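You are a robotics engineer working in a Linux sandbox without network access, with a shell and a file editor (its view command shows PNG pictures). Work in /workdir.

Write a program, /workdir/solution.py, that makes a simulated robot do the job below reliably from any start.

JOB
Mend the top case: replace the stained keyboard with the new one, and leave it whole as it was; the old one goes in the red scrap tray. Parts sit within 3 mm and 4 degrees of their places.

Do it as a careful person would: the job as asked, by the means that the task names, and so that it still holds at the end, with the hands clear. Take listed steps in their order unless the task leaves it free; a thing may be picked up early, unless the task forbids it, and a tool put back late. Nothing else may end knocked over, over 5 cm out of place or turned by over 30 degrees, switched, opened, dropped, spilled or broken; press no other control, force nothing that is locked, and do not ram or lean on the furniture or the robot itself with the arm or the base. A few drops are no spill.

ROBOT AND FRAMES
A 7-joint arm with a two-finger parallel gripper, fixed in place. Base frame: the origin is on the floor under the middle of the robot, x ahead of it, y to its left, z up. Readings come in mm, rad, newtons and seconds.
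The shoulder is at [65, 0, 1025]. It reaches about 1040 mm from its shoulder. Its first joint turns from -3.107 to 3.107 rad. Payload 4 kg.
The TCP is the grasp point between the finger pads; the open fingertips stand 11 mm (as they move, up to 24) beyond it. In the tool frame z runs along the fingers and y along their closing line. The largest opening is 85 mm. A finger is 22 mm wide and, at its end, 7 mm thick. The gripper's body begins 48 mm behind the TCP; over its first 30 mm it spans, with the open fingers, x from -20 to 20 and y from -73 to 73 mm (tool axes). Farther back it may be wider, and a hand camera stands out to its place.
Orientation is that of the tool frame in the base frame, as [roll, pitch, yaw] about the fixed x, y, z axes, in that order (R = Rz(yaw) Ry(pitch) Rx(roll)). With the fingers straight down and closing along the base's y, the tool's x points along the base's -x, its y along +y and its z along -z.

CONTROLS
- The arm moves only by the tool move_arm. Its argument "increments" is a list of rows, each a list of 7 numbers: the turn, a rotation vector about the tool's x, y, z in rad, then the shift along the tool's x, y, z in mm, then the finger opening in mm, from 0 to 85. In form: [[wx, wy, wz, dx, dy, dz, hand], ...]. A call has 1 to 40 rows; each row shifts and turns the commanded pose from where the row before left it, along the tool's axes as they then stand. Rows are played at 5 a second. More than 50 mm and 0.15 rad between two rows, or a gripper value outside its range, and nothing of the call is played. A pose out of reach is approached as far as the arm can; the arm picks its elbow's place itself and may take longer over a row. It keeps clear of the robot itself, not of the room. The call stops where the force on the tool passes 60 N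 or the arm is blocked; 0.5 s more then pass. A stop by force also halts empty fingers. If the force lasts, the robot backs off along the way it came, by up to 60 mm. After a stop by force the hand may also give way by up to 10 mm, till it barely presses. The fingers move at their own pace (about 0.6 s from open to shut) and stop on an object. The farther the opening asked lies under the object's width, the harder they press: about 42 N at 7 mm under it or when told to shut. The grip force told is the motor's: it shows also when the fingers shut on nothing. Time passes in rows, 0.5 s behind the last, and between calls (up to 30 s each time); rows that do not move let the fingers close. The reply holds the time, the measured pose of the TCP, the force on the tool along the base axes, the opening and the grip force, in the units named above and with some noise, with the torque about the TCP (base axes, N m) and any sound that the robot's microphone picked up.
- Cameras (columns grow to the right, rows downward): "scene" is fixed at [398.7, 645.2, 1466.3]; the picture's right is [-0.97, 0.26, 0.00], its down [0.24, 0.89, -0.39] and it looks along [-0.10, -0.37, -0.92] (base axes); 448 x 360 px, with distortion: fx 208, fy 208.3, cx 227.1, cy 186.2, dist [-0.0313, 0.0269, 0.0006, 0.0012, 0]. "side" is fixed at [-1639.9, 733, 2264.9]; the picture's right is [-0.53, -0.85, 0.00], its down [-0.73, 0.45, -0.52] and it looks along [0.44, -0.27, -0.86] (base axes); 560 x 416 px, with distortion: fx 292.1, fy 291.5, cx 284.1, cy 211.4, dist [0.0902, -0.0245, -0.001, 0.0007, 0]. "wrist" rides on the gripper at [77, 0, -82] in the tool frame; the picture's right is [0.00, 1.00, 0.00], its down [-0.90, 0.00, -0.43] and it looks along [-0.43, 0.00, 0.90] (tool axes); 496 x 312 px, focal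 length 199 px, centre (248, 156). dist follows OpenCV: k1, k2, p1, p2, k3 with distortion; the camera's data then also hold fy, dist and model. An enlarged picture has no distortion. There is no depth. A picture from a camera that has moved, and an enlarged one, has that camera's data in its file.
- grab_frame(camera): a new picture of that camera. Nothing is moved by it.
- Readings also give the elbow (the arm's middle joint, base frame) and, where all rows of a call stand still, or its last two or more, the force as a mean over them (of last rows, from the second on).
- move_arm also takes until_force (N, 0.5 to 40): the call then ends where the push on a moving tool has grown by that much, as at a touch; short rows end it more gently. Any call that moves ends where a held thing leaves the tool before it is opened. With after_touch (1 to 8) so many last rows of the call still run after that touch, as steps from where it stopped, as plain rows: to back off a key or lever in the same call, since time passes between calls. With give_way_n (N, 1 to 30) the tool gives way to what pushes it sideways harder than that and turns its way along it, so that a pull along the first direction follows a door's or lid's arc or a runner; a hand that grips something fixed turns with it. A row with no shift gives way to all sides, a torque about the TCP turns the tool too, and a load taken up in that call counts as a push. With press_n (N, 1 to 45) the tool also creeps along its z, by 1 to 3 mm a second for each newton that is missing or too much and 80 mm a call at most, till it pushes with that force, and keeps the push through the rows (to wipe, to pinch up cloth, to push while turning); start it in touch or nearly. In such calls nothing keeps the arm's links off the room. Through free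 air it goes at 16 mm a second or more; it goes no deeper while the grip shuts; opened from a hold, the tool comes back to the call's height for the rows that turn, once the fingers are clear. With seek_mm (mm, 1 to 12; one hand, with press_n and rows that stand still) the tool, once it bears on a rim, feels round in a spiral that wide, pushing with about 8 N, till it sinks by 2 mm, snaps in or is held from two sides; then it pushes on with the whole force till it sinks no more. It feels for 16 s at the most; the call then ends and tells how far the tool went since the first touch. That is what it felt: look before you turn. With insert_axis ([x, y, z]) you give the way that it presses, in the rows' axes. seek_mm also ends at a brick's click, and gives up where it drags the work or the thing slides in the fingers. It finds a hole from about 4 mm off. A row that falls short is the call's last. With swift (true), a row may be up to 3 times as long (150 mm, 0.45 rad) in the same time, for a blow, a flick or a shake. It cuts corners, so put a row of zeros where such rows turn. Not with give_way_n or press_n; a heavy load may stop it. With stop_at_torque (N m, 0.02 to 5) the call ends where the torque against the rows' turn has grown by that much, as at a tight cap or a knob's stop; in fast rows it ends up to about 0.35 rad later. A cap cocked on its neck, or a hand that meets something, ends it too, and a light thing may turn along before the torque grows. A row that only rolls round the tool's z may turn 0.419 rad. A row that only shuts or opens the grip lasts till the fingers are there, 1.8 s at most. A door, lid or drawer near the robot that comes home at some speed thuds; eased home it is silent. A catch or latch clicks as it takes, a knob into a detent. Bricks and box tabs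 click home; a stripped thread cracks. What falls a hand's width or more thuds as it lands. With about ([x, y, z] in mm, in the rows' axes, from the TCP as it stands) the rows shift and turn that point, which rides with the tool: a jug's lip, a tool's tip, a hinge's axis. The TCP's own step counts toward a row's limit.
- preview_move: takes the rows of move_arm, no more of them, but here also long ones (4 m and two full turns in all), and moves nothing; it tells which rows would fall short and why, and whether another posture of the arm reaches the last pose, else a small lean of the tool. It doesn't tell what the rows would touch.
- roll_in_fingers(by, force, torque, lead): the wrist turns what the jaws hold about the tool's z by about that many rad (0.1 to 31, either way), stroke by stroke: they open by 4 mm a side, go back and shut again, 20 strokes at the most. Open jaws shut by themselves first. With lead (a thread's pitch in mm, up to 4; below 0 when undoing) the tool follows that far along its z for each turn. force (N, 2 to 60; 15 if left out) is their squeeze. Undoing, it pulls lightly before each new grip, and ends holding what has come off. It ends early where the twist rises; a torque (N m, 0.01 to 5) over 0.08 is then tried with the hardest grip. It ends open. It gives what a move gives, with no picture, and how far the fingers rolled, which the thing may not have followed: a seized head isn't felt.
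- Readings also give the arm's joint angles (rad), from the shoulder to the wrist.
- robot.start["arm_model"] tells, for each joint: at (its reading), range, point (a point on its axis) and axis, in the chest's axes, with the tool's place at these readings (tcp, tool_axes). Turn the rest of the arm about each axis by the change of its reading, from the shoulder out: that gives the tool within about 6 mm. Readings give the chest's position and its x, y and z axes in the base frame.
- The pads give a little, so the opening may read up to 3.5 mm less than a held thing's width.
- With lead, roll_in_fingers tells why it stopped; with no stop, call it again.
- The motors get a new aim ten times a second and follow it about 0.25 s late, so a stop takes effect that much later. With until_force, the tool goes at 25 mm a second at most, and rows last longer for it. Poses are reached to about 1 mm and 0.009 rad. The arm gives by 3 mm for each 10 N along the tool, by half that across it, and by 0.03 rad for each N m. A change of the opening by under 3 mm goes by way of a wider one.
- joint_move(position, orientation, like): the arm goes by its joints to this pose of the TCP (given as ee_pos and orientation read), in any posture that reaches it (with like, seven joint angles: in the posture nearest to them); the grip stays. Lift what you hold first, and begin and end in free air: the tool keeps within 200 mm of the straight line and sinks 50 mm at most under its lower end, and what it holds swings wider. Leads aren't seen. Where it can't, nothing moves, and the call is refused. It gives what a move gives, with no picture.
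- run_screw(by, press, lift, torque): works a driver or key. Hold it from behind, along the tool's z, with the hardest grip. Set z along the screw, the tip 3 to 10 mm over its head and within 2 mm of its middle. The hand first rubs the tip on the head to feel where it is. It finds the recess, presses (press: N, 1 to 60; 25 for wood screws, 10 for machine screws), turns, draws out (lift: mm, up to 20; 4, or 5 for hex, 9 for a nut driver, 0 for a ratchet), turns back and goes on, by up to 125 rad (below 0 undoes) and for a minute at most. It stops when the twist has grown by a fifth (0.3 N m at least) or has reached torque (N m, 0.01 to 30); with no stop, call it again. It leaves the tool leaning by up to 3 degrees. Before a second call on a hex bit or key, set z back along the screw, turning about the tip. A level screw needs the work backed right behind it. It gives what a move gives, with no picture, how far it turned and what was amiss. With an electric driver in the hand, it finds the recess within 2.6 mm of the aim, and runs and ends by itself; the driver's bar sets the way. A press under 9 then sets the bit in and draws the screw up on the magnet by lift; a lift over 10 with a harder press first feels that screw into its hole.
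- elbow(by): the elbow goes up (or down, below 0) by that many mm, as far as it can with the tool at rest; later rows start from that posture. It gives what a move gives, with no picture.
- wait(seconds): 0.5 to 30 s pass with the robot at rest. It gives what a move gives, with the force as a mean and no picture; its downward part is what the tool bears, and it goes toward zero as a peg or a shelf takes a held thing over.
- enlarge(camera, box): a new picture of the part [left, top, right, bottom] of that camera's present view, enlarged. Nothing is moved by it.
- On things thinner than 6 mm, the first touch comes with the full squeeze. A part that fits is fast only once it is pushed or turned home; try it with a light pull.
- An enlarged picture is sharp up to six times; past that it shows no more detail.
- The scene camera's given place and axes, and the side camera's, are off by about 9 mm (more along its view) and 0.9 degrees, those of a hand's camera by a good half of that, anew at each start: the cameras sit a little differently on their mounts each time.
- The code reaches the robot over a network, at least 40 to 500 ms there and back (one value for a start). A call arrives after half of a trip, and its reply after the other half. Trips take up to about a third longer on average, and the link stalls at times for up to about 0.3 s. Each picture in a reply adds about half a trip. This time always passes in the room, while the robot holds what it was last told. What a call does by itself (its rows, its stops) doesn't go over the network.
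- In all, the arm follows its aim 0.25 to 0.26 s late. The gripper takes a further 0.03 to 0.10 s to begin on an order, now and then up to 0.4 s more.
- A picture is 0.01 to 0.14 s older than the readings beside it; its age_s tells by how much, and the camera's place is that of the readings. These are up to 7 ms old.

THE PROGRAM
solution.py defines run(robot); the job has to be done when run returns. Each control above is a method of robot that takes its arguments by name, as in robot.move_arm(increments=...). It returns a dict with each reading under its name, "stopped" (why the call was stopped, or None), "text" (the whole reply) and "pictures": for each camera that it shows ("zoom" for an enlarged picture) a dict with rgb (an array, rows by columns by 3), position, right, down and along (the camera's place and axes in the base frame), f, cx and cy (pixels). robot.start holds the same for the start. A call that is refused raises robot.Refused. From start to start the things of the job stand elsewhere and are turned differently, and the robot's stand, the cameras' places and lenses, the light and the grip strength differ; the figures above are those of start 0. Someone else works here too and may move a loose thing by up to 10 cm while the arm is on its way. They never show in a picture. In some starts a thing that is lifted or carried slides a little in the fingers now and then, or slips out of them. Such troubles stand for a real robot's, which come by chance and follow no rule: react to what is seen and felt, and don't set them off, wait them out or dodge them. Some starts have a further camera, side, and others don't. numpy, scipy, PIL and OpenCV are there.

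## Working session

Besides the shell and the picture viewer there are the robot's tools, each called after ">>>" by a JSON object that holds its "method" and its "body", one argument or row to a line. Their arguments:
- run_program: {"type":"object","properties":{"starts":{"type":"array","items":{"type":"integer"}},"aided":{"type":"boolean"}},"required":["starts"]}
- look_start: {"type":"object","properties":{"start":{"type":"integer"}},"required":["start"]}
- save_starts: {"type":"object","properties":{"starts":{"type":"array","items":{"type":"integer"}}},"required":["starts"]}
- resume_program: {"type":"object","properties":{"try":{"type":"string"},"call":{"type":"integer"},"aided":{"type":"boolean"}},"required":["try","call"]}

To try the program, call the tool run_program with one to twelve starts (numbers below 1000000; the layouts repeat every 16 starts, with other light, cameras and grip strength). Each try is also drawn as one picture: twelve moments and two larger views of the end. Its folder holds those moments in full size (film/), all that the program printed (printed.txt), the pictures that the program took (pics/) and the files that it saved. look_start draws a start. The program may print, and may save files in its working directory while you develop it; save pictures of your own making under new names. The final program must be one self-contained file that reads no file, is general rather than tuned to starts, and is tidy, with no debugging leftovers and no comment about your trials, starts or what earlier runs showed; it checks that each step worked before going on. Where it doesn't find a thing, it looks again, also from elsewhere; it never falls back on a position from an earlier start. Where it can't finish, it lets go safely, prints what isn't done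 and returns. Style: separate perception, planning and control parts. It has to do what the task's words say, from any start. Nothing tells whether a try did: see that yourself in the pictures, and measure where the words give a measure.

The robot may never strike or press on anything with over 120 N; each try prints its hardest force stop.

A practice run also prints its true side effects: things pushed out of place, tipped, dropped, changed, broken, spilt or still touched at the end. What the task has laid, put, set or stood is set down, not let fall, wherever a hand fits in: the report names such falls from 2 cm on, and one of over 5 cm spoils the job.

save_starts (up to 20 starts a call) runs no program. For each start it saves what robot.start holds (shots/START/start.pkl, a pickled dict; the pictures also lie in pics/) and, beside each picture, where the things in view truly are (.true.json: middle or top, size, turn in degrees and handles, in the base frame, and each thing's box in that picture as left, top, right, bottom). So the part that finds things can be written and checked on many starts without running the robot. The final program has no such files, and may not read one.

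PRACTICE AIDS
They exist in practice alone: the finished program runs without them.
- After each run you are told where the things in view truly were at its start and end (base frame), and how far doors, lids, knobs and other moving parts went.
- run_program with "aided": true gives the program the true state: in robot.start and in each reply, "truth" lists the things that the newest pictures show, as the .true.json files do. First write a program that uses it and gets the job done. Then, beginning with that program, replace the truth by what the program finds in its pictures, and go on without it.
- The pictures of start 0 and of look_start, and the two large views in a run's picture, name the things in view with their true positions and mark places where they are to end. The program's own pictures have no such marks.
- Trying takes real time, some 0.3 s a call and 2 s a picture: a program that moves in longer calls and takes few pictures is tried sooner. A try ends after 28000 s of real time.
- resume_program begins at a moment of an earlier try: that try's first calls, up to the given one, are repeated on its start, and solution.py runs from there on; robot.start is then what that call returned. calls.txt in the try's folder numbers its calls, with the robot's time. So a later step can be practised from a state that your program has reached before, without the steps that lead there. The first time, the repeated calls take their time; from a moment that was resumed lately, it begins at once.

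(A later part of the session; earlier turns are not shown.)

```bash
cd /workdir && cat src/a_geometry.py src/b_models.py src/c_see.py
```

```text
"""Replace the stained keyboard of a laptop top case with the new one.

The stack comes apart from the top (four caps, bracket, backing plate, keyboard) and goes
together again in reverse. Lengths are in mm, angles in rad, poses are 4 x 4 matrices.
"""
from collections import namedtuple

import cv2
import numpy as np
from scipy import ndimage
from scipy.optimize import least_squares
from scipy.spatial.transform import Rotation

inv = np.linalg.inv
norm = np.linalg.norm


class Unfinished(Exception):
    """The job cannot go on."""


# ======================================================================================
# Geometry
# ======================================================================================

def frame(rotation=np.eye(3), position=(0, 0, 0)):
    pose = np.eye(4)
    pose[:3, :3], pose[:3, 3] = rotation, position
    return pose


def twist(values):
    """Pose from a rotation vector followed by a shift."""
    return frame(Rotation.from_rotvec(values[:3]).as_matrix(), values[3:6])


def untwist(pose):
    return np.r_[Rotation.from_matrix(pose[:3, :3]).as_rotvec(), pose[:3, 3]]


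def flat(x=0.0, y=0.0, z=0.0, yaw=0.0):
    return twist([0, 0, yaw, x, y, z])


def apply(pose, points):
    return np.asarray(points, float) @ pose[:3, :3].T + pose[:3, 3]


def raised(pose, by):
    return flat(z=by) @ pose


def level(pose, z):
    return flat(pose[0, 3], pose[1, 3], z, yaw_of(pose))


def apart(pose, other):
    """Distance between two poses as seen from above."""
    return norm(pose[:2, 3] - other[:2, 3])


def yaw_of(pose):
    return np.arctan2(pose[1, 0], pose[0, 0])


def wrap(angle):
    return (angle + np.pi) % (2 * np.pi) - np.pi


def unit(vectors):
    return vectors / np.maximum(norm(vectors, axis=-1, keepdims=True), 1e-9)


def ticks(length, scale):
    """Places scale apart over a length, with one of them in its middle."""
    return np.arange(-round(length / 2 / scale), round(length / 2 / scale) + 1) * scale


def corners(size):
    return np.array([[a * size[0] / 2, b * size[1] / 2, 0] for a in (-1, 1) for b in (-1, 1)])


def line_edge(start, end, piece):
    """Rows of middle, half tangent and outward normal; the inside lies to the left."""
    start, end = np.array(start, float), np.array(end, float)
    count = max(1, round(norm(end - start) / piece))
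    half = (end - start) / (2 * count)
    outward = unit(np.cross(half, [0, 0, 1]))
    return np.array([[start + (2 * i + 1) * half, half, outward] for i in range(count)])


def box_edge(size, middle=(0, 0, 0), piece=16.0, rounding=2.0):
    x, y = size[0] / 2, size[1] / 2
    a, b = x - rounding, y - rounding
    sides = [((-a, -y), (a, -y)), ((x, -b), (x, b)), ((a, y), (-a, y)), ((-x, b), (-x, -b))]
    return np.vstack([line_edge(np.add([*p, 0], middle), np.add([*q, 0], middle), piece)
                      for p, q in sides])


def round_edge(radius, middle=(0, 0, 0), count=24, hole=False):
    angles = np.arange(count) * 2 * np.pi / count
    out = np.stack([np.cos(angles), np.sin(angles), 0 * angles], 1)
    half = np.cross([0, 0, 1], out) * radius * np.pi / count
    return np.stack([middle + radius * out, half, -out if hole else out], 1)


# ======================================================================================
# What the things are like
# ======================================================================================

FINGER_REACH = 24.0        # from the TCP to the tips of nearly shut fingers
FINGER_WIDTH = 22.0
HANDLE_WIDTH = 12.0        # caps, ribs and tabs alike
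READY_OPENING = 28.0

BLUE, RED, GREEN = (-1, 0, 1), (1, -1, 0), (-1, 1, 0)

# The case's frame lies in the middle of the keyboard bay, level with the top of the blue
# holder. Its x runs along the keyboard and its y points away from the palm rest.
USUAL_BENCH_HEIGHT = 740.0
BENCH, CASE_FLOOR, KEYBOARD_TOP, PLATE_TOP, BRACKET_TOP, PIN_TOP = -10.0, 3.0, 8.4, 9.9, 11.4, 19.5
HOLDER_SIZE, HOLDER_MIDDLE = (384, 264), (0, -30, 0)
HOLDER_EDGE = box_edge(HOLDER_SIZE, np.add(HOLDER_MIDDLE, [0, 0, -0.4]), piece=10, rounding=8)
TRACKPAD_BOARD = (0, -100, CASE_FLOOR)

TRAY_SIZE, TRAY_HEIGHT, TRAY_FLOOR = (350, 155), 24.0, 4.0
TRAY_EDGE = box_edge(TRAY_SIZE, rounding=20)

# A cap's frame is level and lies in its middle. The x of a lying cap runs along its axis.
CAP_RADIUS, CAP_HEIGHT, CAP_ROUNDING = 6.2, 11.2, 0.8
CAP_SEATS = {'near right cap': (164, -44, 15.9), 'far right cap': (164, 44, 15.9),
             'far left cap': (-164, 44, 17.5), 'near left cap': (-164, -44, 17.5)}
UPRIGHT, LYING_DOWN, UPSIDE_DOWN = 'upright', 'lying down', 'upside down'
WALL_SIZE, WALL_MIDDLE = (356, 236), (0, -30, 0)

# A flat part's frame lies in the middle of its upper face, with x along its length and its
# handle. outline and holes are edge models.
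Shape = namedtuple('Shape', 'size thickness handle handle_size holes seat')
KEYBOARD = Shape((310, 116), 5.4, (0, -22), (28, 16), None, flat(z=KEYBOARD_TOP))
KEY_PITCH = 19.0
PLATE = Shape((342, 112), 1.5, (0, 24), (89, 9.8), round_edge(18, (0, -22, 0), hole=True),
              flat(z=PLATE_TOP))
BRACKET = Shape((120, 40), 1.5, (0, -7), (48, 9.5),
                np.vstack([round_edge(3.1, (x, 11, 0), 10, hole=True) for x in (-44, 44)]),
                flat(-153, 0, BRACKET_TOP, np.pi / 2))


# ======================================================================================
# Perception: pictures
# ======================================================================================

def camera_pose(picture):
    axes = np.stack([picture['right'], picture['down'], picture['along']], 1)
    return frame(Rotation.from_matrix(axes).as_matrix(), picture['position'])


class HandCamera:
    """The wrist camera's mount as given, and the correction that calibration finds."""

    def __init__(self, mount):
        self.mount = mount
        self.correction = np.eye(4)
        self.doubt = 7.0

    def in_tool(self):
        return self.mount @ self.correction


class View:
    """A picture that tells its colour at points of the room."""

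    def __init__(self, picture, hand=None, opening=0.0):
        self.rgb = np.asarray(picture['rgb'], np.float32)
        self.given = camera_pose(picture)
        self.focal = np.array([picture['f'], picture.get('fy', picture['f'])], float)
        self.centre = np.array([picture['cx'], picture['cy']], float)
        self.distortion = picture.get('dist')
        self.hand, self.opening = hand, opening
        self.left_out = []         # pose and size of patches that are to be taken as not shown

    @property
    def pose(self):
        return self.given @ self.hand.correction if self.hand else self.given

    @property
    def tool(self):
        return self.given @ inv(self.hand.mount)

    def pixels(self, points):
        local = apply(inv(self.pose), points)
        xy = local[..., :2] / np.maximum(local[..., 2:], 1e-3)
        if self.distortion is not None:
            k1, k2, p1, p2, k3 = self.distortion
            xy = np.clip(xy, -2, 2)
            x, y = xy[..., 0], xy[..., 1]
            r2 = x * x + y * y
            gain = np.where(r2 < 3, 1 + r2 * (k1 + r2 * (k2 + r2 * k3)), 9)
            xy = np.stack([x * gain + 2 * p1 * x * y + p2 * (r2 + 2 * x * x),
                           y * gain + 2 * p2 * x * y + p1 * (r2 + 2 * y * y)], -1)
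        return np.clip(xy * self.focal + self.centre, -1e4, 1e4)

    def behind_gripper(self, points):
        """True where the line of sight crosses the outline of the narrowly opened fingers."""
        eye = self.hand.in_tool()[:3, 3]
        local = apply(inv(self.tool), points)
        rays = local - eye
        hits = eye + rays * ((eye[0] - FINGER_WIDTH / 2) / np.maximum(-rays[..., :1], 1e-3))
        y, z = np.abs(hits[..., 1]) - self.hand.doubt, hits[..., 2] - self.hand.doubt
        half = self.opening / 2
        outline = np.interp(z, [-62, -27, -17, -14, 11, 13, 21],
                            [62 + half / 3, half + 34, half + 30, half + 13, half + 12,
                             half + 7, half + 7])
        between = (np.abs(local[..., 1]) < half - 1) & (z > -15)
        return (z < 21) & (y < outline) & ~between

    def sample(self, points):
        """Colours at a grid of points, and which of them the picture shows."""
        points = np.asarray(points, float)
        at = (self.pixels(points) - 0.5).astype(np.float32)
        height, width = self.rgb.shape[:2]
        shown = ((at >= 1) & (at <= [width - 2, height - 2])).all(-1)
        if self.hand:
            shown &= ~self.behind_gripper(points)
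        for pose, size in self.left_out:
            shown &= (2 * np.abs(apply(inv(pose), points)[..., :2]) > size).any(-1)
        rows = at.reshape(-1, at.shape[-2], 2)
        colours = cv2.remap(self.rgb, rows, None, cv2.INTER_CUBIC, borderMode=cv2.BORDER_REPLICATE)
        return colours.reshape(points.shape), shown

    def grain(self, points):
        """Width of a pixel at these points."""
        return apply(inv(self.pose), points)[..., 2] / self.focal[0]

    def plan(self, pose, size, scale):
        """The xy plane of a pose, drawn true to scale: x by columns and y by rows."""
        x, y = np.meshgrid(ticks(size[0], scale), ticks(size[1], scale))
        return self.sample(apply(pose, np.stack([x, y, np.zeros_like(x)], -1)))


# ======================================================================================
# Perception: fitting poses
# ======================================================================================

# Model points, each seen on a plane through the camera (normals in the camera's axes).
Marks = namedtuple('Marks', 'view points planes grain tried')
Fit = namedtuple('Fit', 'pose support')


def sight_planes(view, pose, points, along, across):
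    to_camera = inv(view.pose) @ pose
    turn = to_camera[:3, :3].T
    planes = unit(np.cross(apply(to_camera, points), along @ turn))
    return planes * np.sign(np.sum(planes * (across @ turn), 1, keepdims=True))


def peak_offset(before, peak, after):
    return np.clip(0.5 * (after - before) / np.maximum(2 * peak - before - after, 1e-9), -1, 1)


def rate_of_change(profiles):
    return 3 * ndimage.gaussian_filter1d(profiles, 1.5, axis=1, order=1, mode='nearest')


def change_of_hue(profiles):
    """Counts a change of hue for more than one of brightness, which a shadow also makes."""
    slope = rate_of_change(150 * np.log(np.maximum(profiles, 0) + 20))
    grey = slope.mean(2)
    return np.hypot(grey, 4 * norm(slope - grey[..., None], axis=2))


def fading(tint):
    return lambda profiles: -rate_of_change(profiles) @ unit(np.array(tint, float))


# Going outward, an edge is the first peak of contrast that has this share of the highest one.
EdgeKind = namedtuple('EdgeKind', 'contrast share')
END_OF_BLUE, END_OF_RED = EdgeKind(fading(BLUE), 1), EdgeKind(fading(RED), 1)
END_OF_HUE = EdgeKind(change_of_hue, 1)
END_OF_FACE = EdgeKind(lambda profiles: norm(rate_of_change(profiles), axis=2), 0.3)


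def edge_marks(view, pose, edge, span, kind):
    """Looks up to span to either side of each piece of a model edge for its picture."""
    grain = view.grain(apply(pose, edge[:, 0]))
    edge, grain = edge[grain > 0], grain[grain > 0]
    if not len(edge):
        return Marks(view, np.zeros((0, 3)), np.zeros((0, 3)), grain, 0)
    middle, half, outward = edge[:, 0], edge[:, 1], edge[:, 2]
    pixel = np.median(grain)
    step = max(pixel / 3, span / 60)
    across = np.arange(-np.ceil(span / step) - 5, np.ceil(span / step) + 6) * step
    along = np.linspace(-0.9, 0.9, 9)
    grid = (middle[:, None, None] + along[:, None, None] * half[:, None, None]
            + across[:, None] * outward[:, None, None])
    colours, shown = view.sample(apply(pose, grid))
    shown = shown.all(1)
    slope = kind.contrast(np.median(colours, 1))
    inner = slope[:, 1:-1]
    peaks = (inner >= slope[:, :-2]) & (inner > slope[:, 2:]) & (np.abs(across[1:-1]) <= span)
    strength = np.where(peaks & shown[:, :-2] & shown[:, 2:], inner, 0)
    clear = strength >= np.maximum(kind.share * strength.max(1, keepdims=True), 3.0)
    in_view = shown[:, np.abs(across) <= min(span, 3 * pixel)].all(1)
    rows = np.flatnonzero(clear.any(1) & in_view)
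    at = clear[rows].argmax(1) + 1
    shift = across[at] + step * peak_offset(*(slope[rows, at + i] for i in (-1, 0, 1)))
    seen = middle[rows] + shift[:, None] * outward[rows]
    return Marks(view, middle[rows], sight_planes(view, pose, seen, half[rows], outward[rows]),
                 grain[rows], in_view.sum())


def misfit(marks, pose, correction=None):
    """Distance of each model point from its plane, in pixels."""
    camera = marks.view.pose if correction is None else marks.view.given @ correction
    off = np.sum(marks.planes * apply(inv(camera) @ pose, marks.points), 1)
    return off / np.hypot(marks.grain, 0.25)


def robust_solve(residuals, priors, count, width):
    """Least squares that gives up on residuals far beyond width."""
    values = np.zeros(count)
    for scale in (4 * width, 2 * width, width):
        weights = 1 / (1 + (residuals(values) / scale) ** 2)
        values = least_squares(lambda v: np.r_[weights * residuals(v) / width, priors(v)], values,
                               x_scale='jac', max_nfev=6).x
    return values


def fit_pose(views, guess, measure, spans, slack):
    """Refines a pose. slack is how far each of its six values may be expected to be off."""
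    pose, marks = guess, []
    for span in spans:
        marks = [measure(view, pose, span) for view in views]
        if sum(len(m.points) for m in marks) < 6:
            return Fit(guess, 0.0)
        start = pose
        change = robust_solve(
            lambda v: np.concatenate([misfit(m, start @ twist(v)) for m in marks]),
            lambda v: untwist(inv(guess) @ start @ twist(v)) / slack, 6,
            max(0.4, 0.15 * span / np.median(np.concatenate([m.grain for m in marks]))))
        pose = start @ twist(change)
    agree = sum((np.abs(misfit(m, pose)) < 0.8).sum() for m in marks)
    return Fit(pose, agree / max(sum(m.tried for m in marks), 12))


def calibrate(views, case, hand, spans, height_slack):
    """Finds the hand camera's true mount and the case's pose together, from the holder's edge."""
    spread, height = 0.0, case[2, 3]
    for span in spans:
        marks = [edge_marks(view, case, HOLDER_EDGE, span, END_OF_BLUE) for view in views]
        start, correction = case, hand.correction

        def residuals(v):
            pose, mount = start @ flat(*v[:4]), correction @ twist(v[4:10])
            return np.concatenate([misfit(m, pose, mount) + spread + v[10] for m in marks])

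        def priors(v):
            mount = untwist(correction @ twist(v[4:10]))
            return np.r_[mount / [0.03, 0.03, 0.03, 10, 10, 20], (spread + v[10]) / 0.1,
                         (start[2, 3] + v[2] - height) / height_slack]

        values = robust_solve(residuals, priors, 11, max(0.3, 0.15 * span))
        support = (np.abs(residuals(values)) < 0.8).sum() / max(sum(m.tried for m in marks), 1)
        case, hand.correction = start @ flat(*values[:4]), correction @ twist(values[4:10])
        spread += values[10]
    hand.doubt = 2.0
    return Fit(case, support)
```

```bash
cd /workdir && cat src/d_find.py src/e_plan.py src/f_control.py
```

```text
# ======================================================================================
# Perception: finding things
# ======================================================================================

LYING = np.array([0.05, 0.05, 0.1, 10, 10, 6])
SHIFTED = np.array([0.002, 0.002, 0.05, 5, 5, 0.2])
GRIPPED = np.array([0.003, 0.003, 0.003, 8, 0.6, 0.1])
SLID = np.array([0.01, 0.1, 0.01, 8, 0.6, 5])


def blur(image, sigma):
    return cv2.GaussianBlur(np.asarray(image, np.float32), (0, 0), sigma)


def window(image, middle, reach):
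    x, y = middle
    return np.float32(image[y - reach:y + reach + 1, x - reach:x + reach + 1])


def gradients(colours):
    return [ndimage.gaussian_filter(colours, (1, 1, 0), order=o) for o in ((0, 1, 0), (1, 0, 0))]


def tint_field(colours, shown, tint):
    """From 0 to 1: how surely each pixel has the strong colour that tint points to."""
    share = colours @ np.array(tint, np.float32) / (colours @ np.abs(tint) + 12)
    return np.clip((share - 0.15) / 0.15, 0, 1) * shown


def edge_field(colours, shown):
    """Two channels: how surely an edge passes through each pixel, by its doubled angle."""
    gx, gy = gradients(colours)
    field = np.stack([(gx * gx - gy * gy).sum(2), (2 * gx * gy).sum(2)], -1)
    inside = ndimage.binary_erosion(shown, iterations=2)[..., None]
    return inside * field / (norm(field, axis=2, keepdims=True) + 12)


def relief_field(colours, shown, scale):
    """Fine light and dark detail, freed from the lighting."""
    grey, weight = np.log(np.maximum(colours.mean(2), 0) + 10), shown.astype(np.float32)

    def mean(image, width):
        return blur(image * weight, width / scale) / (blur(weight, width / scale) + 1e-6)

    detail = mean(grey, 0.7 * scale) - mean(grey, 5)
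    return weight * detail / np.sqrt(mean(detail ** 2, 12) + 0.04 ** 2)


def box_stamp(size, scale, extent):
    x, y = (np.abs(ticks(length, scale)) for length in extent)
    return np.outer(np.clip((size[1] / 2 - y) / scale + 0.5, 0, 1),
                    np.clip((size[0] / 2 - x) / scale + 0.5, 0, 1))


def edge_stamp(edge, scale):
    reach = int(np.abs(edge[:, 0, :2]).max() / scale) + 12
    stamp = np.zeros((2 * reach + 1, 2 * reach + 1, 2), np.float32)
    for middle, half, outward in edge:
        ends = [tuple(int(c) for c in np.round(16 * (p[:2] / scale + reach)))
                for p in (middle - half, middle + half)]
        angle = 2 * np.arctan2(outward[1], outward[0])
        cv2.line(stamp, *ends, (np.cos(angle), np.sin(angle)), 1, cv2.LINE_8, 4)
    return blur(stamp, 0.8)


def best_matches(field, stamp, scale, yaws):
    """For each yaw, the score and the pose in the field's plane where the stamp fits best."""
    field, stamp = np.float32(field), np.float32(stamp)
    height, width = stamp.shape[:2]
    reach = int(np.hypot(height, width) / 2)
    padded = cv2.copyMakeBorder(field, reach, reach, reach, reach, cv2.BORDER_CONSTANT)
    matches = []
    for yaw in yaws:
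        warp = cv2.getRotationMatrix2D(((width - 1) / 2, (height - 1) / 2), -np.degrees(yaw), 1)
        warp[:, 2] += reach - (width - 1) / 2, reach - (height - 1) / 2
        turned = cv2.warpAffine(stamp, warp, (2 * reach + 1, 2 * reach + 1))
        if stamp.ndim == 3:
            turned = turned @ np.float32(flat(yaw=2 * yaw)[:2, :2].T)
        _, score, _, (column, row) = cv2.minMaxLoc(cv2.matchTemplate(padded, turned, cv2.TM_CCORR))
        matches.append((score, flat((column - (field.shape[1] - 1) / 2) * scale,
                                    (row - (field.shape[0] - 1) / 2) * scale, 0, yaw)))
    return sorted(matches, key=lambda match: -match[0])


def find_tinted(view, plane, extent, scale, tint, stamp):
    """Score from 0 to 1 and rough pose of a strongly coloured shape that is alike end for end."""
    field = tint_field(*view.plan(plane, extent, scale), tint)
    score, place = best_matches(field, stamp, scale, np.radians(np.arange(0, 180, 2)))[0]
    return score / np.maximum(stamp, 0).sum(), plane @ place


def rim_stamp(size, width, scale):
    outer = np.add(size, 60)
    rim = (box_stamp(np.add(size, 4), scale, outer)
           - box_stamp(np.subtract(size, 2 * width), scale, outer))
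    return blur(rim, 4 / scale)


def find_holder(view, plane, extent, scale):
    """Score and rough pose of the holder, by its blue rim."""
    rim = rim_stamp(HOLDER_SIZE, 13, scale)
    return find_tinted(view, plane, extent, scale, BLUE, rim - 0.5 * rim.mean())


def case_in(holder, views):
    """Pose of the case, whose green board tells which way round it lies in the holder."""
    def greenness(case):
        patches = [view.plan(case @ flat(*TRACKPAD_BOARD), (70, 30), 5) for view in views]
        return sum(tint_field(colours, shown, GREEN).sum() for colours, shown in patches)

    return max((holder @ flat(yaw=yaw) @ inv(flat(*HOLDER_MIDDLE)) for yaw in (0, np.pi)),
               key=greenness)


def find_tray(view, plane):
    """Pose of the tray's rim, which lies in the given plane."""
    outside = 1 - box_stamp(np.add(TRAY_SIZE, 8), 4, np.add(TRAY_SIZE, 60))
    stamp = rim_stamp(TRAY_SIZE, 16, 4) - 0.5 * outside
    score, pose = find_tinted(view, plane, (800, 800), 4, RED, stamp)
    if score < 0.3:
        return None
    fit = fit_pose([view], pose, lambda v, p, span: edge_marks(v, p, TRAY_EDGE, span, END_OF_RED),
                   (14, 7, 3), np.array([0.001, 0.001, 0.1, 20, 20, 1.5]))
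    seen = edge_marks(view, fit.pose, TRAY_EDGE, 3, END_OF_RED).points
    ends_seen = (np.abs(seen[:, 0]) > TRAY_SIZE[0] / 2 - 1).sum() >= 4
    return Fit(fit.pose, fit.support * ends_seen)


def is_plain(view, pose, size):
    """True if the picture shows this patch, and no edge in it."""
    colours, shown = view.plan(pose, size, 2)
    slope = norm(np.concatenate(gradients(colours), 2), axis=2)
    return shown.mean() > 0.97 and (slope[shown] > 16).mean() < 0.004


class SheetLook:
    """Recognises a sheet metal part by its outline and its holes."""

    def __init__(self, shape):
        self.shape = shape
        self.outline = box_edge(shape.size, piece=min(16, shape.size[1] / 5))
        self.scale = 2.0 if shape.size[0] > 200 else 1.2
        rib = box_edge((shape.handle_size[0], HANDLE_WIDTH), (*shape.handle, 0))
        self.stamp = edge_stamp(np.vstack([self.outline, shape.holes, rib]), self.scale)

    def candidates(self, view, plane, extent, turn):
        found = []
        for height in (0, 14):
            layer = raised(plane, height)
            field = edge_field(*view.plan(layer, extent, self.scale))
            step = 4 * self.scale / self.shape.size[0]
            matches = best_matches(field, self.stamp, self.scale, np.arange(-turn, turn, step))
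            found += [(score, layer @ place) for score, place in matches[:2]]
        return [pose for _, pose in sorted(found, key=lambda match: -match[0])]

    def measure(self, view, pose, span):
        radius = norm(self.shape.holes[0, 1]) * 6
        outer = edge_marks(view, pose, self.outline, span, END_OF_FACE)
        holes = edge_marks(view, pose, self.shape.holes, min(span, radius), END_OF_FACE)
        return Marks(view, *(np.concatenate(pair) for pair in zip(outer[1:4], holes[1:4])),
                     outer.tried + holes.tried)

    def fit(self, views, guess, slack, spans):
        fit = fit_pose(views, guess, self.measure, spans, slack)
        holes = [edge_marks(view, fit.pose, self.shape.holes, 1.5, END_OF_FACE) for view in views]
        agree = sum((np.abs(misfit(marks, fit.pose)) < 1).sum() for marks in holes)
        return Fit(fit.pose, min(fit.support, 1.3 * agree / max(sum(m.tried for m in holes), 1)))


class KeyboardLook:
    """Recognises keyboards by the pattern on their backs, learnt from the one in the case."""

    PATCH = 11

    def __init__(self, view, pose):
        size = np.subtract(KEYBOARD.size, 4)
        self.pattern = relief_field(*view.plan(pose, size, 1), 1)
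        self.stamp = relief_field(*view.plan(pose, size, 2), 2)
        self.middle = (np.array(self.pattern.shape[::-1]) - 1) // 2
        spots = [(x, y) for x in range(-140, 141, 20) for y in range(-44, 45, 22)]
        self.spots = np.array([s for s in spots if norm(np.subtract(s, KEYBOARD.handle)) > 26
                               and self.patch(s).std() > 0.4], int).reshape(-1, 2)

    def patch(self, spot):
        return window(self.pattern, self.middle + spot, self.PATCH)

    def candidates(self, view, plane, extent, turn):
        found = []
        for height in (0, 10, 20):
            layer = raised(plane, height)
            field = relief_field(*view.plan(layer, extent, 2), 2)
            score, place = best_matches(field, self.stamp, 2, np.arange(-turn, turn, 0.025))[0]
            found.append((score, layer @ place))
        return [pose for _, pose in sorted(found, key=lambda match: -match[0])]

    def measure(self, view, pose, span):
        span = int(np.ceil(span)) + 1
        colours, shown = view.plan(pose, 2 * (self.middle + span), 1)
        field = relief_field(colours, shown, 1)
        points, seen, tried = [], [], 0
        for spot in self.spots:
            at = self.middle + span + spot
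            if not window(shown, at, self.PATCH).all():
                continue
            tried += 1
            scores = cv2.matchTemplate(window(field, at, self.PATCH + span), self.patch(spot),
                                       cv2.TM_CCOEFF_NORMED)
            _, best, _, (i, j) = cv2.minMaxLoc(scores)
            if best > 0.55 and 0 < i < 2 * span and 0 < j < 2 * span:
                points.append([*spot, 0])
                seen.append([spot[0] + i - span + peak_offset(*scores[j, i - 1:i + 2]),
                             spot[1] + j - span + peak_offset(*scores[j - 1:j + 2, i]), 0])
        points, seen = (np.array(a + a, float).reshape(-1, 3) for a in (points, seen))
        along = np.repeat([[1.0, 0, 0], [0, 1, 0]], len(points) // 2, 0)
        return Marks(view, points, sight_planes(view, pose, seen, along, along[:, [1, 0, 2]]),
                     view.grain(apply(pose, points)), 2 * tried)

    def fit(self, views, guess, slack, spans):
        """The pattern nearly repeats along a row, so a partial fit is tried some keys off too."""
        fits = [fit_pose(views, guess, self.measure, spans, slack)]
        if 0.3 < fits[0].support < 0.98:
            shifted = [fits[0].pose @ flat(keys * KEY_PITCH) for keys in range(-6, 7) if keys]
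            fits += [fit_pose(views, pose, self.measure, spans, slack) for pose in shifted]
        return max(fits, key=lambda fit: fit.support)


def recognise(look, view, expected, bench):
    """Fit of a part in a picture: where it is expected, or else anywhere round there."""
    fits = [look.fit([view], expected, LYING, (5, 2.5, 1.5))]
    if fits[0].support < 0.9:
        fits += [look.fit([view], guess, LYING, (5, 2.5, 1.5))
                 for guess in look.candidates(view, level(expected, bench + 4), (600, 450), np.pi)]
    return max(fits, key=lambda fit: fit.support)


def cap_outline(eye):
    """Edge model of an upright cap as it is seen from a point of its own frame."""
    radius, half = CAP_RADIUS - CAP_ROUNDING, CAP_HEIGHT / 2 - CAP_ROUNDING
    pieces = []
    for end in (1, -1):
        rim = round_edge(radius, (0, 0, end * half), 20)
        pieces.append(rim[(rim[:, 2] @ eye > radius) != (end * eye[2] > half)])
    aside = norm(eye[:2])
    if aside > 0.4 * abs(eye[2]):
        for sign in (1, -1):
            angle = np.arctan2(eye[1], eye[0]) + sign * np.arccos(radius / aside)
            x, y = radius * np.cos(angle), radius * np.sin(angle)
            pieces.append(line_edge((x, y, -half), (x, y, half), 3 * norm(eye) / aside))
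    edge = np.vstack(pieces)
    outward = unit(np.cross(edge[:, 0] - eye, edge[:, 1]))
    edge[:, 2] = outward * np.sign(np.sum(outward * edge[:, 0], 1, keepdims=True))
    edge[:, 0] += CAP_ROUNDING * edge[:, 2]
    return edge


def fit_cap(views, guess, stance=UPRIGHT, height_slack=0.2):
    lying = stance == LYING_DOWN
    body = twist([0, np.pi / 2 * lying, 0, 0, 0, 0])

    def measure(view, pose, span):
        edge = cap_outline(apply(inv(pose @ body), view.pose[:3, 3]))
        return edge_marks(view, pose, edge @ body[:3, :3].T, span, END_OF_HUE)

    slack = np.array([1e-3, 1e-3, 0.5 if lying else 1e-3, 5, 5, height_slack])
    fit = fit_pose(views, guess, measure, (4, 2, 0.8), slack)
    return Fit(level(fit.pose, fit.pose[2, 3]), fit.support)


def identify_cap(views, guess):
    """Fit and stance of a cap of which no more than the rough place is known."""
    def joint_fit(stance, yaw):
        pose = fit_cap(views, guess @ flat(yaw=yaw), stance, 6).pose
        singles = [fit_cap([view], pose, stance) for view in views]
        support = np.mean([single.support * (apart(single.pose, pose) < 1.3) for single in singles])
        return Fit(pose, support), stance

    trials = [(UPRIGHT, 0)] + [(LYING_DOWN, yaw) for yaw in np.arange(6) * np.pi / 6]
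    fit, stance = max((joint_fit(*trial) for trial in trials), key=lambda found: found[0].support)
    if stance == UPRIGHT:
        top = views[-1].plan(raised(fit.pose, CAP_HEIGHT / 2), (8, 8), 0.5)[0].mean(2)
        if top[6:11, 6:11].mean() < 0.8 * np.median(top[[0, -1]]):
            stance = UPSIDE_DOWN
    return fit, stance


def could_hold_cap(case, pose):
    """False where a cap would be sunk in the case or the bench, as a flat look-alike seems."""
    place = (inv(case) @ pose)[:3, 3]
    inside = (2 * np.abs(place - WALL_MIDDLE)[:2] < WALL_SIZE).all()
    return place[2] > (CASE_FLOOR if inside else BENCH) + 2


def ivory_spots(colours):
    """From 0 to 1 for each pixel, 1 mm wide: how much it is like the middle of a cap."""
    colours = np.log(np.maximum(colours, 0) + 20)
    inside, around = blur(colours, 2.0), blur(colours, 0.8)
    contrasts = np.array([inside - ndimage.shift(around, (8.5 * np.sin(a), 8.5 * np.cos(a), 0),
                                                 order=1, mode='nearest')
                          for a in np.arange(12) * np.pi / 6])
    warmth = contrasts[..., 1] - contrasts[..., 2]
    change = np.tanh(np.hypot(contrasts.mean(3), 3 * warmth) / 0.5)
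    roughness = np.sqrt(np.maximum(blur(colours ** 2, 1.5) - blur(colours, 1.5) ** 2, 0)).mean(2)
    red, green, blue = np.moveaxis(inside, 2, 0)
    ivory = (red > blue + 0.02) & (np.abs(red - green - 0.05) < 0.15) & (green > np.log(90))
    glaring = blur(colours.min(2), 1) > np.log(255)
    return blur(np.sort(change, 0)[:6].mean(0) * np.exp(-3 * roughness), 1) * (ivory | glaring)


def cap_candidates(view, plane, extent):
    """Scores and places of cap-like spots in a plane, with or without a hole; the best first."""
    colours, shown = view.plan(plane, extent, 1)
    filled = cv2.morphologyEx(colours, cv2.MORPH_CLOSE,
                              cv2.getStructuringElement(cv2.MORPH_ELLIPSE, (9, 9)))
    score = np.maximum(ivory_spots(colours), 0.8 * ivory_spots(filled))
< truncated lines 317-321 >
...und, key=lambda spot: -spot[0])


def shows_cap(view, pose):
    return any(score > 0.35 and apart(spot, pose) < 4
               for score, spot in cap_candidates(view, raised(pose, CAP_HEIGHT / 2), (36, 36)))


# ======================================================================================
# Planning
# ======================================================================================

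CARRY_LEVEL = 31.0         # underside of a carried part, in the case's frame
TRAVEL_LEVEL = 45.0        # empty fingertips, in the case's frame
TIP_GAP = 1.5              # between the tips of gripping fingers and the face under them
LANE_Y, LANE_X = -45.0, 200.0    # where long parts are turned, clear of what stands behind

PROBE_SPOT = flat(-80, -10, PLATE_TOP, np.pi / 2)
PALM_REST = flat(0, -95, CASE_FLOOR)
RIGHTING_SPOT = flat(-56, -88, CASE_FLOOR + CAP_HEIGHT / 2)
TIPPING_LEAN, TIPPING_TURN = -0.6, 1.1     # a cap that is turned this far tips on to its next side
CAP_SEARCH_SPOTS = [flat(x, y, CASE_FLOOR) for x, y in
                    [(-100, -90), (100, -90), (120, 30), (-120, 30), (0, -200),
                     (260, -120), (260, 60), (-260, 60), (-260, -120), (0, 130)]]
BRACKET_SPOT = flat(104, -123, CASE_FLOOR + BRACKET.thickness, np.pi)
PLATE_SPOTS = [flat(x, y, BENCH + PLATE.thickness, yaw) for x, y, yaw in
               [(0, -224, 0), (40, -224, 0), (-40, -224, 0), (80, -224, 0), (-80, -224, 0),
                (520, -90, np.pi / 2), (570, -90, np.pi / 2), (-470, -224, 0)]]
BESIDE_CASE = [flat(x, 0, BENCH + KEYBOARD.thickness, np.pi / 2) for x in (-300, 300)]
SCAN_BEARINGS = [1.2, 0.6, 0.0, -0.6, -1.2]
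SEARCH_SPOTS = [flat(x, y, BENCH, yaw) for x, y, yaw in
                [(0, -30, 0), (0, -220, 0), (-300, 0, np.pi / 2), (300, 0, np.pi / 2),
                 (-440, -60, np.pi / 2), (440, -60, np.pi / 2), (-300, -200, 0), (300, -200, 0)]]

# Camera places over the case: x, y, heading, height and the tool's lean.
CALIBRATION_VIEWS = [(0, -10, np.pi / 2, 280, 0.44), (-60, -40, np.pi, 280, 0.35),
                     (-120, 20, np.pi / 2, 180, 0.44), (0, 80, np.pi / 2, 250, 0.0),
                     (120, 20, np.pi / 2, 180, 0.44), (60, -40, 0, 280, 0.35)]


def tool_down(heading, lean=0.0):
    """Fingers down with the camera on the side of heading; lean tips them toward that side."""
    return flat(yaw=heading) @ twist([np.pi, 0, 0, 0, 0, 0]) @ twist([0, lean, 0, 0, 0, 0])


class Reach:
    """Which tool poses suit the arm."""

    def __init__(self, start):
        model = start['arm_model']
        shoulder, elbow, wrist = (np.array(model['point'][i]) for i in (1, 3, 5))
        self.shoulder = shoulder + start['chest position']
        self.hand_length = norm(np.array(model['tcp']) - wrist)
        self.farthest = norm(elbow - shoulder) + norm(wrist - elbow) - 10
        self.nearest = 250.0

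    def bearing(self, pose):
        return np.arctan2(*(pose[:3, 3] - self.shoulder)[1::-1])

    def wind(self, tool):
        """About the angle of the last joint: zero with the camera on the far side."""
        return wrap(yaw_of(tool) - self.bearing(tool))

    def strain(self, tool):
        """By how much the wrist is too far from the shoulder or too near it."""
        distance = norm(tool[:3, 3] - self.hand_length * tool[:3, 2] - self.shoulder)
        return max(distance - self.farthest, self.nearest - distance, 0)

    def allows(self, tool):
        return self.strain(tool) == 0 and abs(self.wind(tool)) < 2.6


def viewpoint(reach, hand, target, heading, height, lean=0.3, ahead=0.0):
    """Tool pose that puts the camera over a point, or as nearly as the arm allows."""
    tool = tool_down(heading, lean)
    tool[:3, 3] = (np.array([ahead * np.cos(heading), ahead * np.sin(heading), height])
                   - tool[:3, :3] @ hand.in_tool()[:3, 3])
    bearing = reach.bearing(flat(*target))
    axis = np.array([np.sin(bearing), -np.cos(bearing), 0])
    options = [flat(*target) @ twist([*axis * angle, 0, 0, 0]) @ tool
               for angle in sorted(np.arange(-0.3, 0.7, 0.05), key=abs)]
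    return min(options, key=reach.strain)


def scan_pose(reach, bearing, height):
    return flat(*reach.shoulder[:2], height, bearing) @ flat(420) @ tool_down(0, 0.5)


def side_heading(reach, pose):
    """The direction across a part's length that suits the wrist best."""
    ways = yaw_of(pose) + np.pi / 2, yaw_of(pose) - np.pi / 2
    return min(ways, key=lambda heading: abs(wrap(heading - reach.bearing(pose))))


def handle_grasp(shape, heading, lean):
    """Tool pose in a part's frame, with the fingertips just clear of its face."""
    clearance = TIP_GAP + FINGER_WIDTH / 2 * abs(np.sin(lean))
    return flat(*shape.handle, clearance) @ tool_down(heading, lean) @ flat(z=-FINGER_REACH)


def choose_grasp(reach, shape, source, goals):
    """The most upright grasp that works at the source and at one of the goals."""
    options = []
    for lean in np.arange(-0.2, 1.05, 0.05):
        for heading in (0, np.pi):
            grasp = handle_grasp(shape, heading, round(lean, 2))
            for goal in goals:
                tools = [raised(pose @ grasp, by) for pose in (source, goal) for by in (0, 45)]
                if all(reach.allows(tool) for tool in tools):
                    winds = [reach.wind(tool) for tool in tools]
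                    cost = 20 * abs(lean) + np.ptp(winds) + 0.3 * np.abs(winds).max()
                    options.append((cost, grasp, goal))
    return min(options, key=lambda option: option[0])[1:] if options else None


def cap_grasp(lean=0.0, gap=2.0):
    """Tool pose in a cap's frame, with the fingertips gap above its foot."""
    clearance = gap + FINGER_WIDTH / 2 * abs(np.sin(lean))
    tips = flat(6 * np.sin(lean), 0, clearance - CAP_HEIGHT / 2)
    return tips @ tool_down(0, lean) @ flat(z=-FINGER_REACH)


def roomy_grips(case, cap, stance, neighbours):
    """Turns and shifts of the grasp in a cap's frame, by the room they leave the open fingers."""
    if stance == LYING_DOWN:
        turns = np.arange(4) * np.pi / 2
    else:
        turns = yaw_of(case) - yaw_of(cap) + np.radians(np.arange(0, 181, 30))
    fingers = corners((FINGER_WIDTH, READY_OPENING + 14))

    def merit(grip):
        in_case = inv(case) @ cap @ grip
        tips = apply(in_case, fingers)
        to_wall = (np.divide(WALL_SIZE, 2) - np.abs(tips - WALL_MIDDLE)[:, :2]).min()
        to_bay = (np.abs(tips[:, :2]) - np.divide(PLATE.size, 2)).max(1).min() - 2
        to_caps = [(np.abs(inv(cap @ grip) @ other)[:2, 3] - fingers.max(0)[:2]).max() - CAP_RADIUS
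                   for other in neighbours]
        needs_depth = stance == LYING_DOWN and abs(grip[0, 0]) > 0.5
        steps = np.clip([to_wall, to_bay], -10, 0).sum() * (0.5 if needs_depth else 0.2)
        return min([2, *to_caps]) + steps + in_case[1, 0] - 0.3 * norm(grip[:2, 3])

    grips = [flat(yaw=turn) @ flat(shift) for turn in turns for shift in (0, -6, 6)]
    return sorted(grips, key=merit, reverse=True)


def righting_place(reach, case):
    """Where a fallen cap is tipped over. Tipping it sideways keeps the wrist from flipping."""
    spot = case @ RIGHTING_SPOT
    return flat(*spot[:3, 3], reach.bearing(spot) - np.pi / 2)


def route(case, shape, source, goal):
    """Level poses of a part on its way from over the source to over the goal."""
    source, goal = inv(case) @ source, inv(case) @ goal
    z = max(CARRY_LEVEL + shape.thickness, source[2, 3] + 8)
    way = [level(source, z), level(goal, z)]
    if shape.size[0] > 200 and abs(wrap(yaw_of(goal) - yaw_of(source))) > 0.3:
        ends = []
        for pose in way:
            along = pose[:3, 0] if abs(pose[1, 0]) > 0.7 else np.array([0, 1.0, 0])
            drawn = flat(*along * min(LANE_Y - pose[1, 3], 0) / along[1]) @ pose
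            ends.append([pose, drawn, flat(np.clip(drawn[0, 3], -LANE_X, LANE_X),
                                           LANE_Y, z, yaw_of(pose))])
        way = ends[0] + ends[1][::-1]
    kept = [a for a, b in zip(way, way[1:]) if offset(shape, a, b) > 12] + way[-1:]
    return [case @ pose for pose in kept]


def offset(shape, pose, other):
    """The farthest that a corner of a part lies apart in two poses."""
    return norm(apply(pose, corners(shape.size)) - apply(other, corners(shape.size)), axis=1).max()


def cap_spot(pin):
    """Where a cap waits: on the floor of the palm rest, in front of its pin."""
    x = np.sign(pin[0]) * (108 if pin[1] < 0 else 146)
    return flat(x, -82, CASE_FLOOR + CAP_HEIGHT / 2, np.pi / 2)


# ======================================================================================
# Control
# ======================================================================================

class Slipped(Exception):
    """The thing in the hand has left it."""


class Arm:
    """Moves the tool between poses, guards its touches and takes its pictures."""

    def __init__(self, robot):
        self.robot = robot
        self.reply = robot.start
        self.reach = Reach(robot.start)
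        self.opening = min(robot.start['width'], 85.0)
        self.holding = False
        self.sounds = ''
        self.hand = HandCamera(inv(self.pose) @ camera_pose(robot.start['pictures']['wrist']))
        self.mounts = [self.hand.mount]

    @property
    def pose(self):
        return frame(Rotation.from_euler('xyz', self.reply['orientation']).as_matrix(),
                     self.reply['ee_pos'])

    def play(self, rows, **guard):
        """Plays rows of turn and shift; returns why they were stopped, or None."""
        rows = [[*map(float, row), float(self.opening)] for row in rows]
        for first in range(0, len(rows), 40):
            self.reply = self.robot.move_arm(increments=rows[first:first + 40], **guard)
            self.sounds += ''.join(line for line in self.reply['text'].splitlines()
                                   if line.startswith('heard'))
            stop = self.reply['stopped'] or ''
            if self.holding and (self.reply['width'] < HANDLE_WIDTH / 2 or 'left the tool' in stop):
                self.holding = False
                raise Slipped('a thing has slipped out of the fingers')
            if stop:
                return stop
        return None

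    def rows_to(self, goal, step, turn_step, eased):
        """A straight way to the goal that turns the way round which the last joint allows."""
        start, joint = self.pose, self.reply['joint angles'][6]
        wind = joint + wrap(self.reach.wind(start) - joint)
        turn = (self.reach.wind(goal) - wind
                + wrap(self.reach.bearing(goal) - self.reach.bearing(start)))
        lean = untwist(inv(flat(yaw=turn) @ start) @ goal)[:3]
        shift = goal[:3, 3] - start[:3, 3]
        count = max(norm(shift) / step, (abs(turn) + norm(lean)) / turn_step, 1e-3)
        shares = np.linspace(0, 1, int(np.ceil(count * (np.pi / 2 if eased else 1))) + 1)
        if eased:
            shares = (1 - np.cos(np.pi * shares)) / 2
        poses = [frame((flat(yaw=s * turn) @ start @ twist([*s * lean, 0, 0, 0]))[:3, :3],
                       start[:3, 3] + s * shift) for s in shares]
        return [untwist(inv(a) @ b) for a, b in zip(poses, poses[1:])]

    def error(self, goal):
        change = untwist(inv(self.pose) @ goal)
        return norm(change[3:]), norm(change[:3])

    def move(self, goal, opening=None):
        """Goes to a pose through free air; if it meets something, it tries once more higher up."""
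        if opening is not None:
            self.opening = opening
        pace = (25, 0.1) if self.holding else (45, 0.14)
        has_bumped = False
        for _ in range(3):
            if self.play(self.rows_to(goal, *pace, eased=True) + [np.zeros(6)]):
                if has_bumped:
                    raise Unfinished('the arm has met something on its way')
                self.feel([0, 0, 20], 30)
                goal, has_bumped = raised(goal, 20), True
            distance, angle = self.error(goal)
            if distance < 5 and angle < 0.03:
                return True
        return False

    def trim(self, goal, within=0.75):
        """Corrects the pose until it is as close to the goal as the arm's steps allow."""
        for _ in range(5):
            change = untwist(inv(self.pose) @ goal)
            askew = np.abs(change[:3]) > 0.0052
            if norm(change[3:5]) <= within and abs(change[5]) <= 1 and not askew.any():
                return
            change[:3] *= askew
            change *= 1 if norm(change[3:]) > 2 else 0.7
            self.play(self.rows_to(self.pose @ twist(change), 10, 0.05, False) + [np.zeros(6)])

    def feel(self, shift, force, step=2.0):
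        """Shifts the tool until the push on it has grown by force; True if it has."""
        goal = flat(*shift) @ self.pose
        return self.play(self.rows_to(goal, step, 0.05, False), until_force=force) is not None

    def press(self, force, rows=4):
        self.play([np.zeros(6)] * rows, press_n=force)

    def touch(self, depth, force=3.0):
        """Comes to rest on what lies within depth under the tool; False if nothing does."""
        if not self.feel([0, 0, -depth], force, 1.5):
            return False
        self.press(force)
        return True

    def seek(self):
        """Feels round for the holes or the recess that the held thing is to sink into."""
        self.play([np.zeros(6)] * 2, press_n=8, seek_mm=4)

    def grip(self):
        """Shuts the fingers; True if they hold something as wide as a handle."""
        self.opening = 0.0
        self.play([np.zeros(6)] * 2)
        self.holding = abs(self.reply['width'] - HANDLE_WIDTH) < 2.5
        return self.holding

    def release(self):
        """Opens the fingers in two stages, so that the thing stays where it stands."""
        self.holding = False
        for self.opening in (HANDLE_WIDTH + 4, READY_OPENING - 4):
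            self.play([np.zeros(6)])

    def view(self, picture):
        """The pose readings are coarser than the camera's, so the mount is their running mean."""
        self.mounts.append(inv(self.pose) @ camera_pose(picture))
        first = self.mounts[0]
        self.hand.mount = first @ twist(np.mean([untwist(inv(first) @ m) for m in self.mounts], 0))
        return View(picture, self.hand, self.reply['width'])

    def look(self):
        return self.view(self.robot.grab_frame(camera='wrist')['pictures']['wrist'])

    def look_closely(self, point):
        """An enlarged picture round a point."""
        whole = self.robot.start['pictures']['wrist']
        here = View(whole, self.hand)
        here.given = self.pose @ self.hand.mount
        size = np.array(whole['rgb'].shape[1::-1])
        corner = np.clip(here.pixels(np.array(point)) - size / 12, 0, size * 5 / 6)
        box = [int(c) for c in (*corner, *(corner + size / 6))]
        return self.view(self.robot.enlarge(camera='wrist', box=box)['pictures']['zoom'])
```

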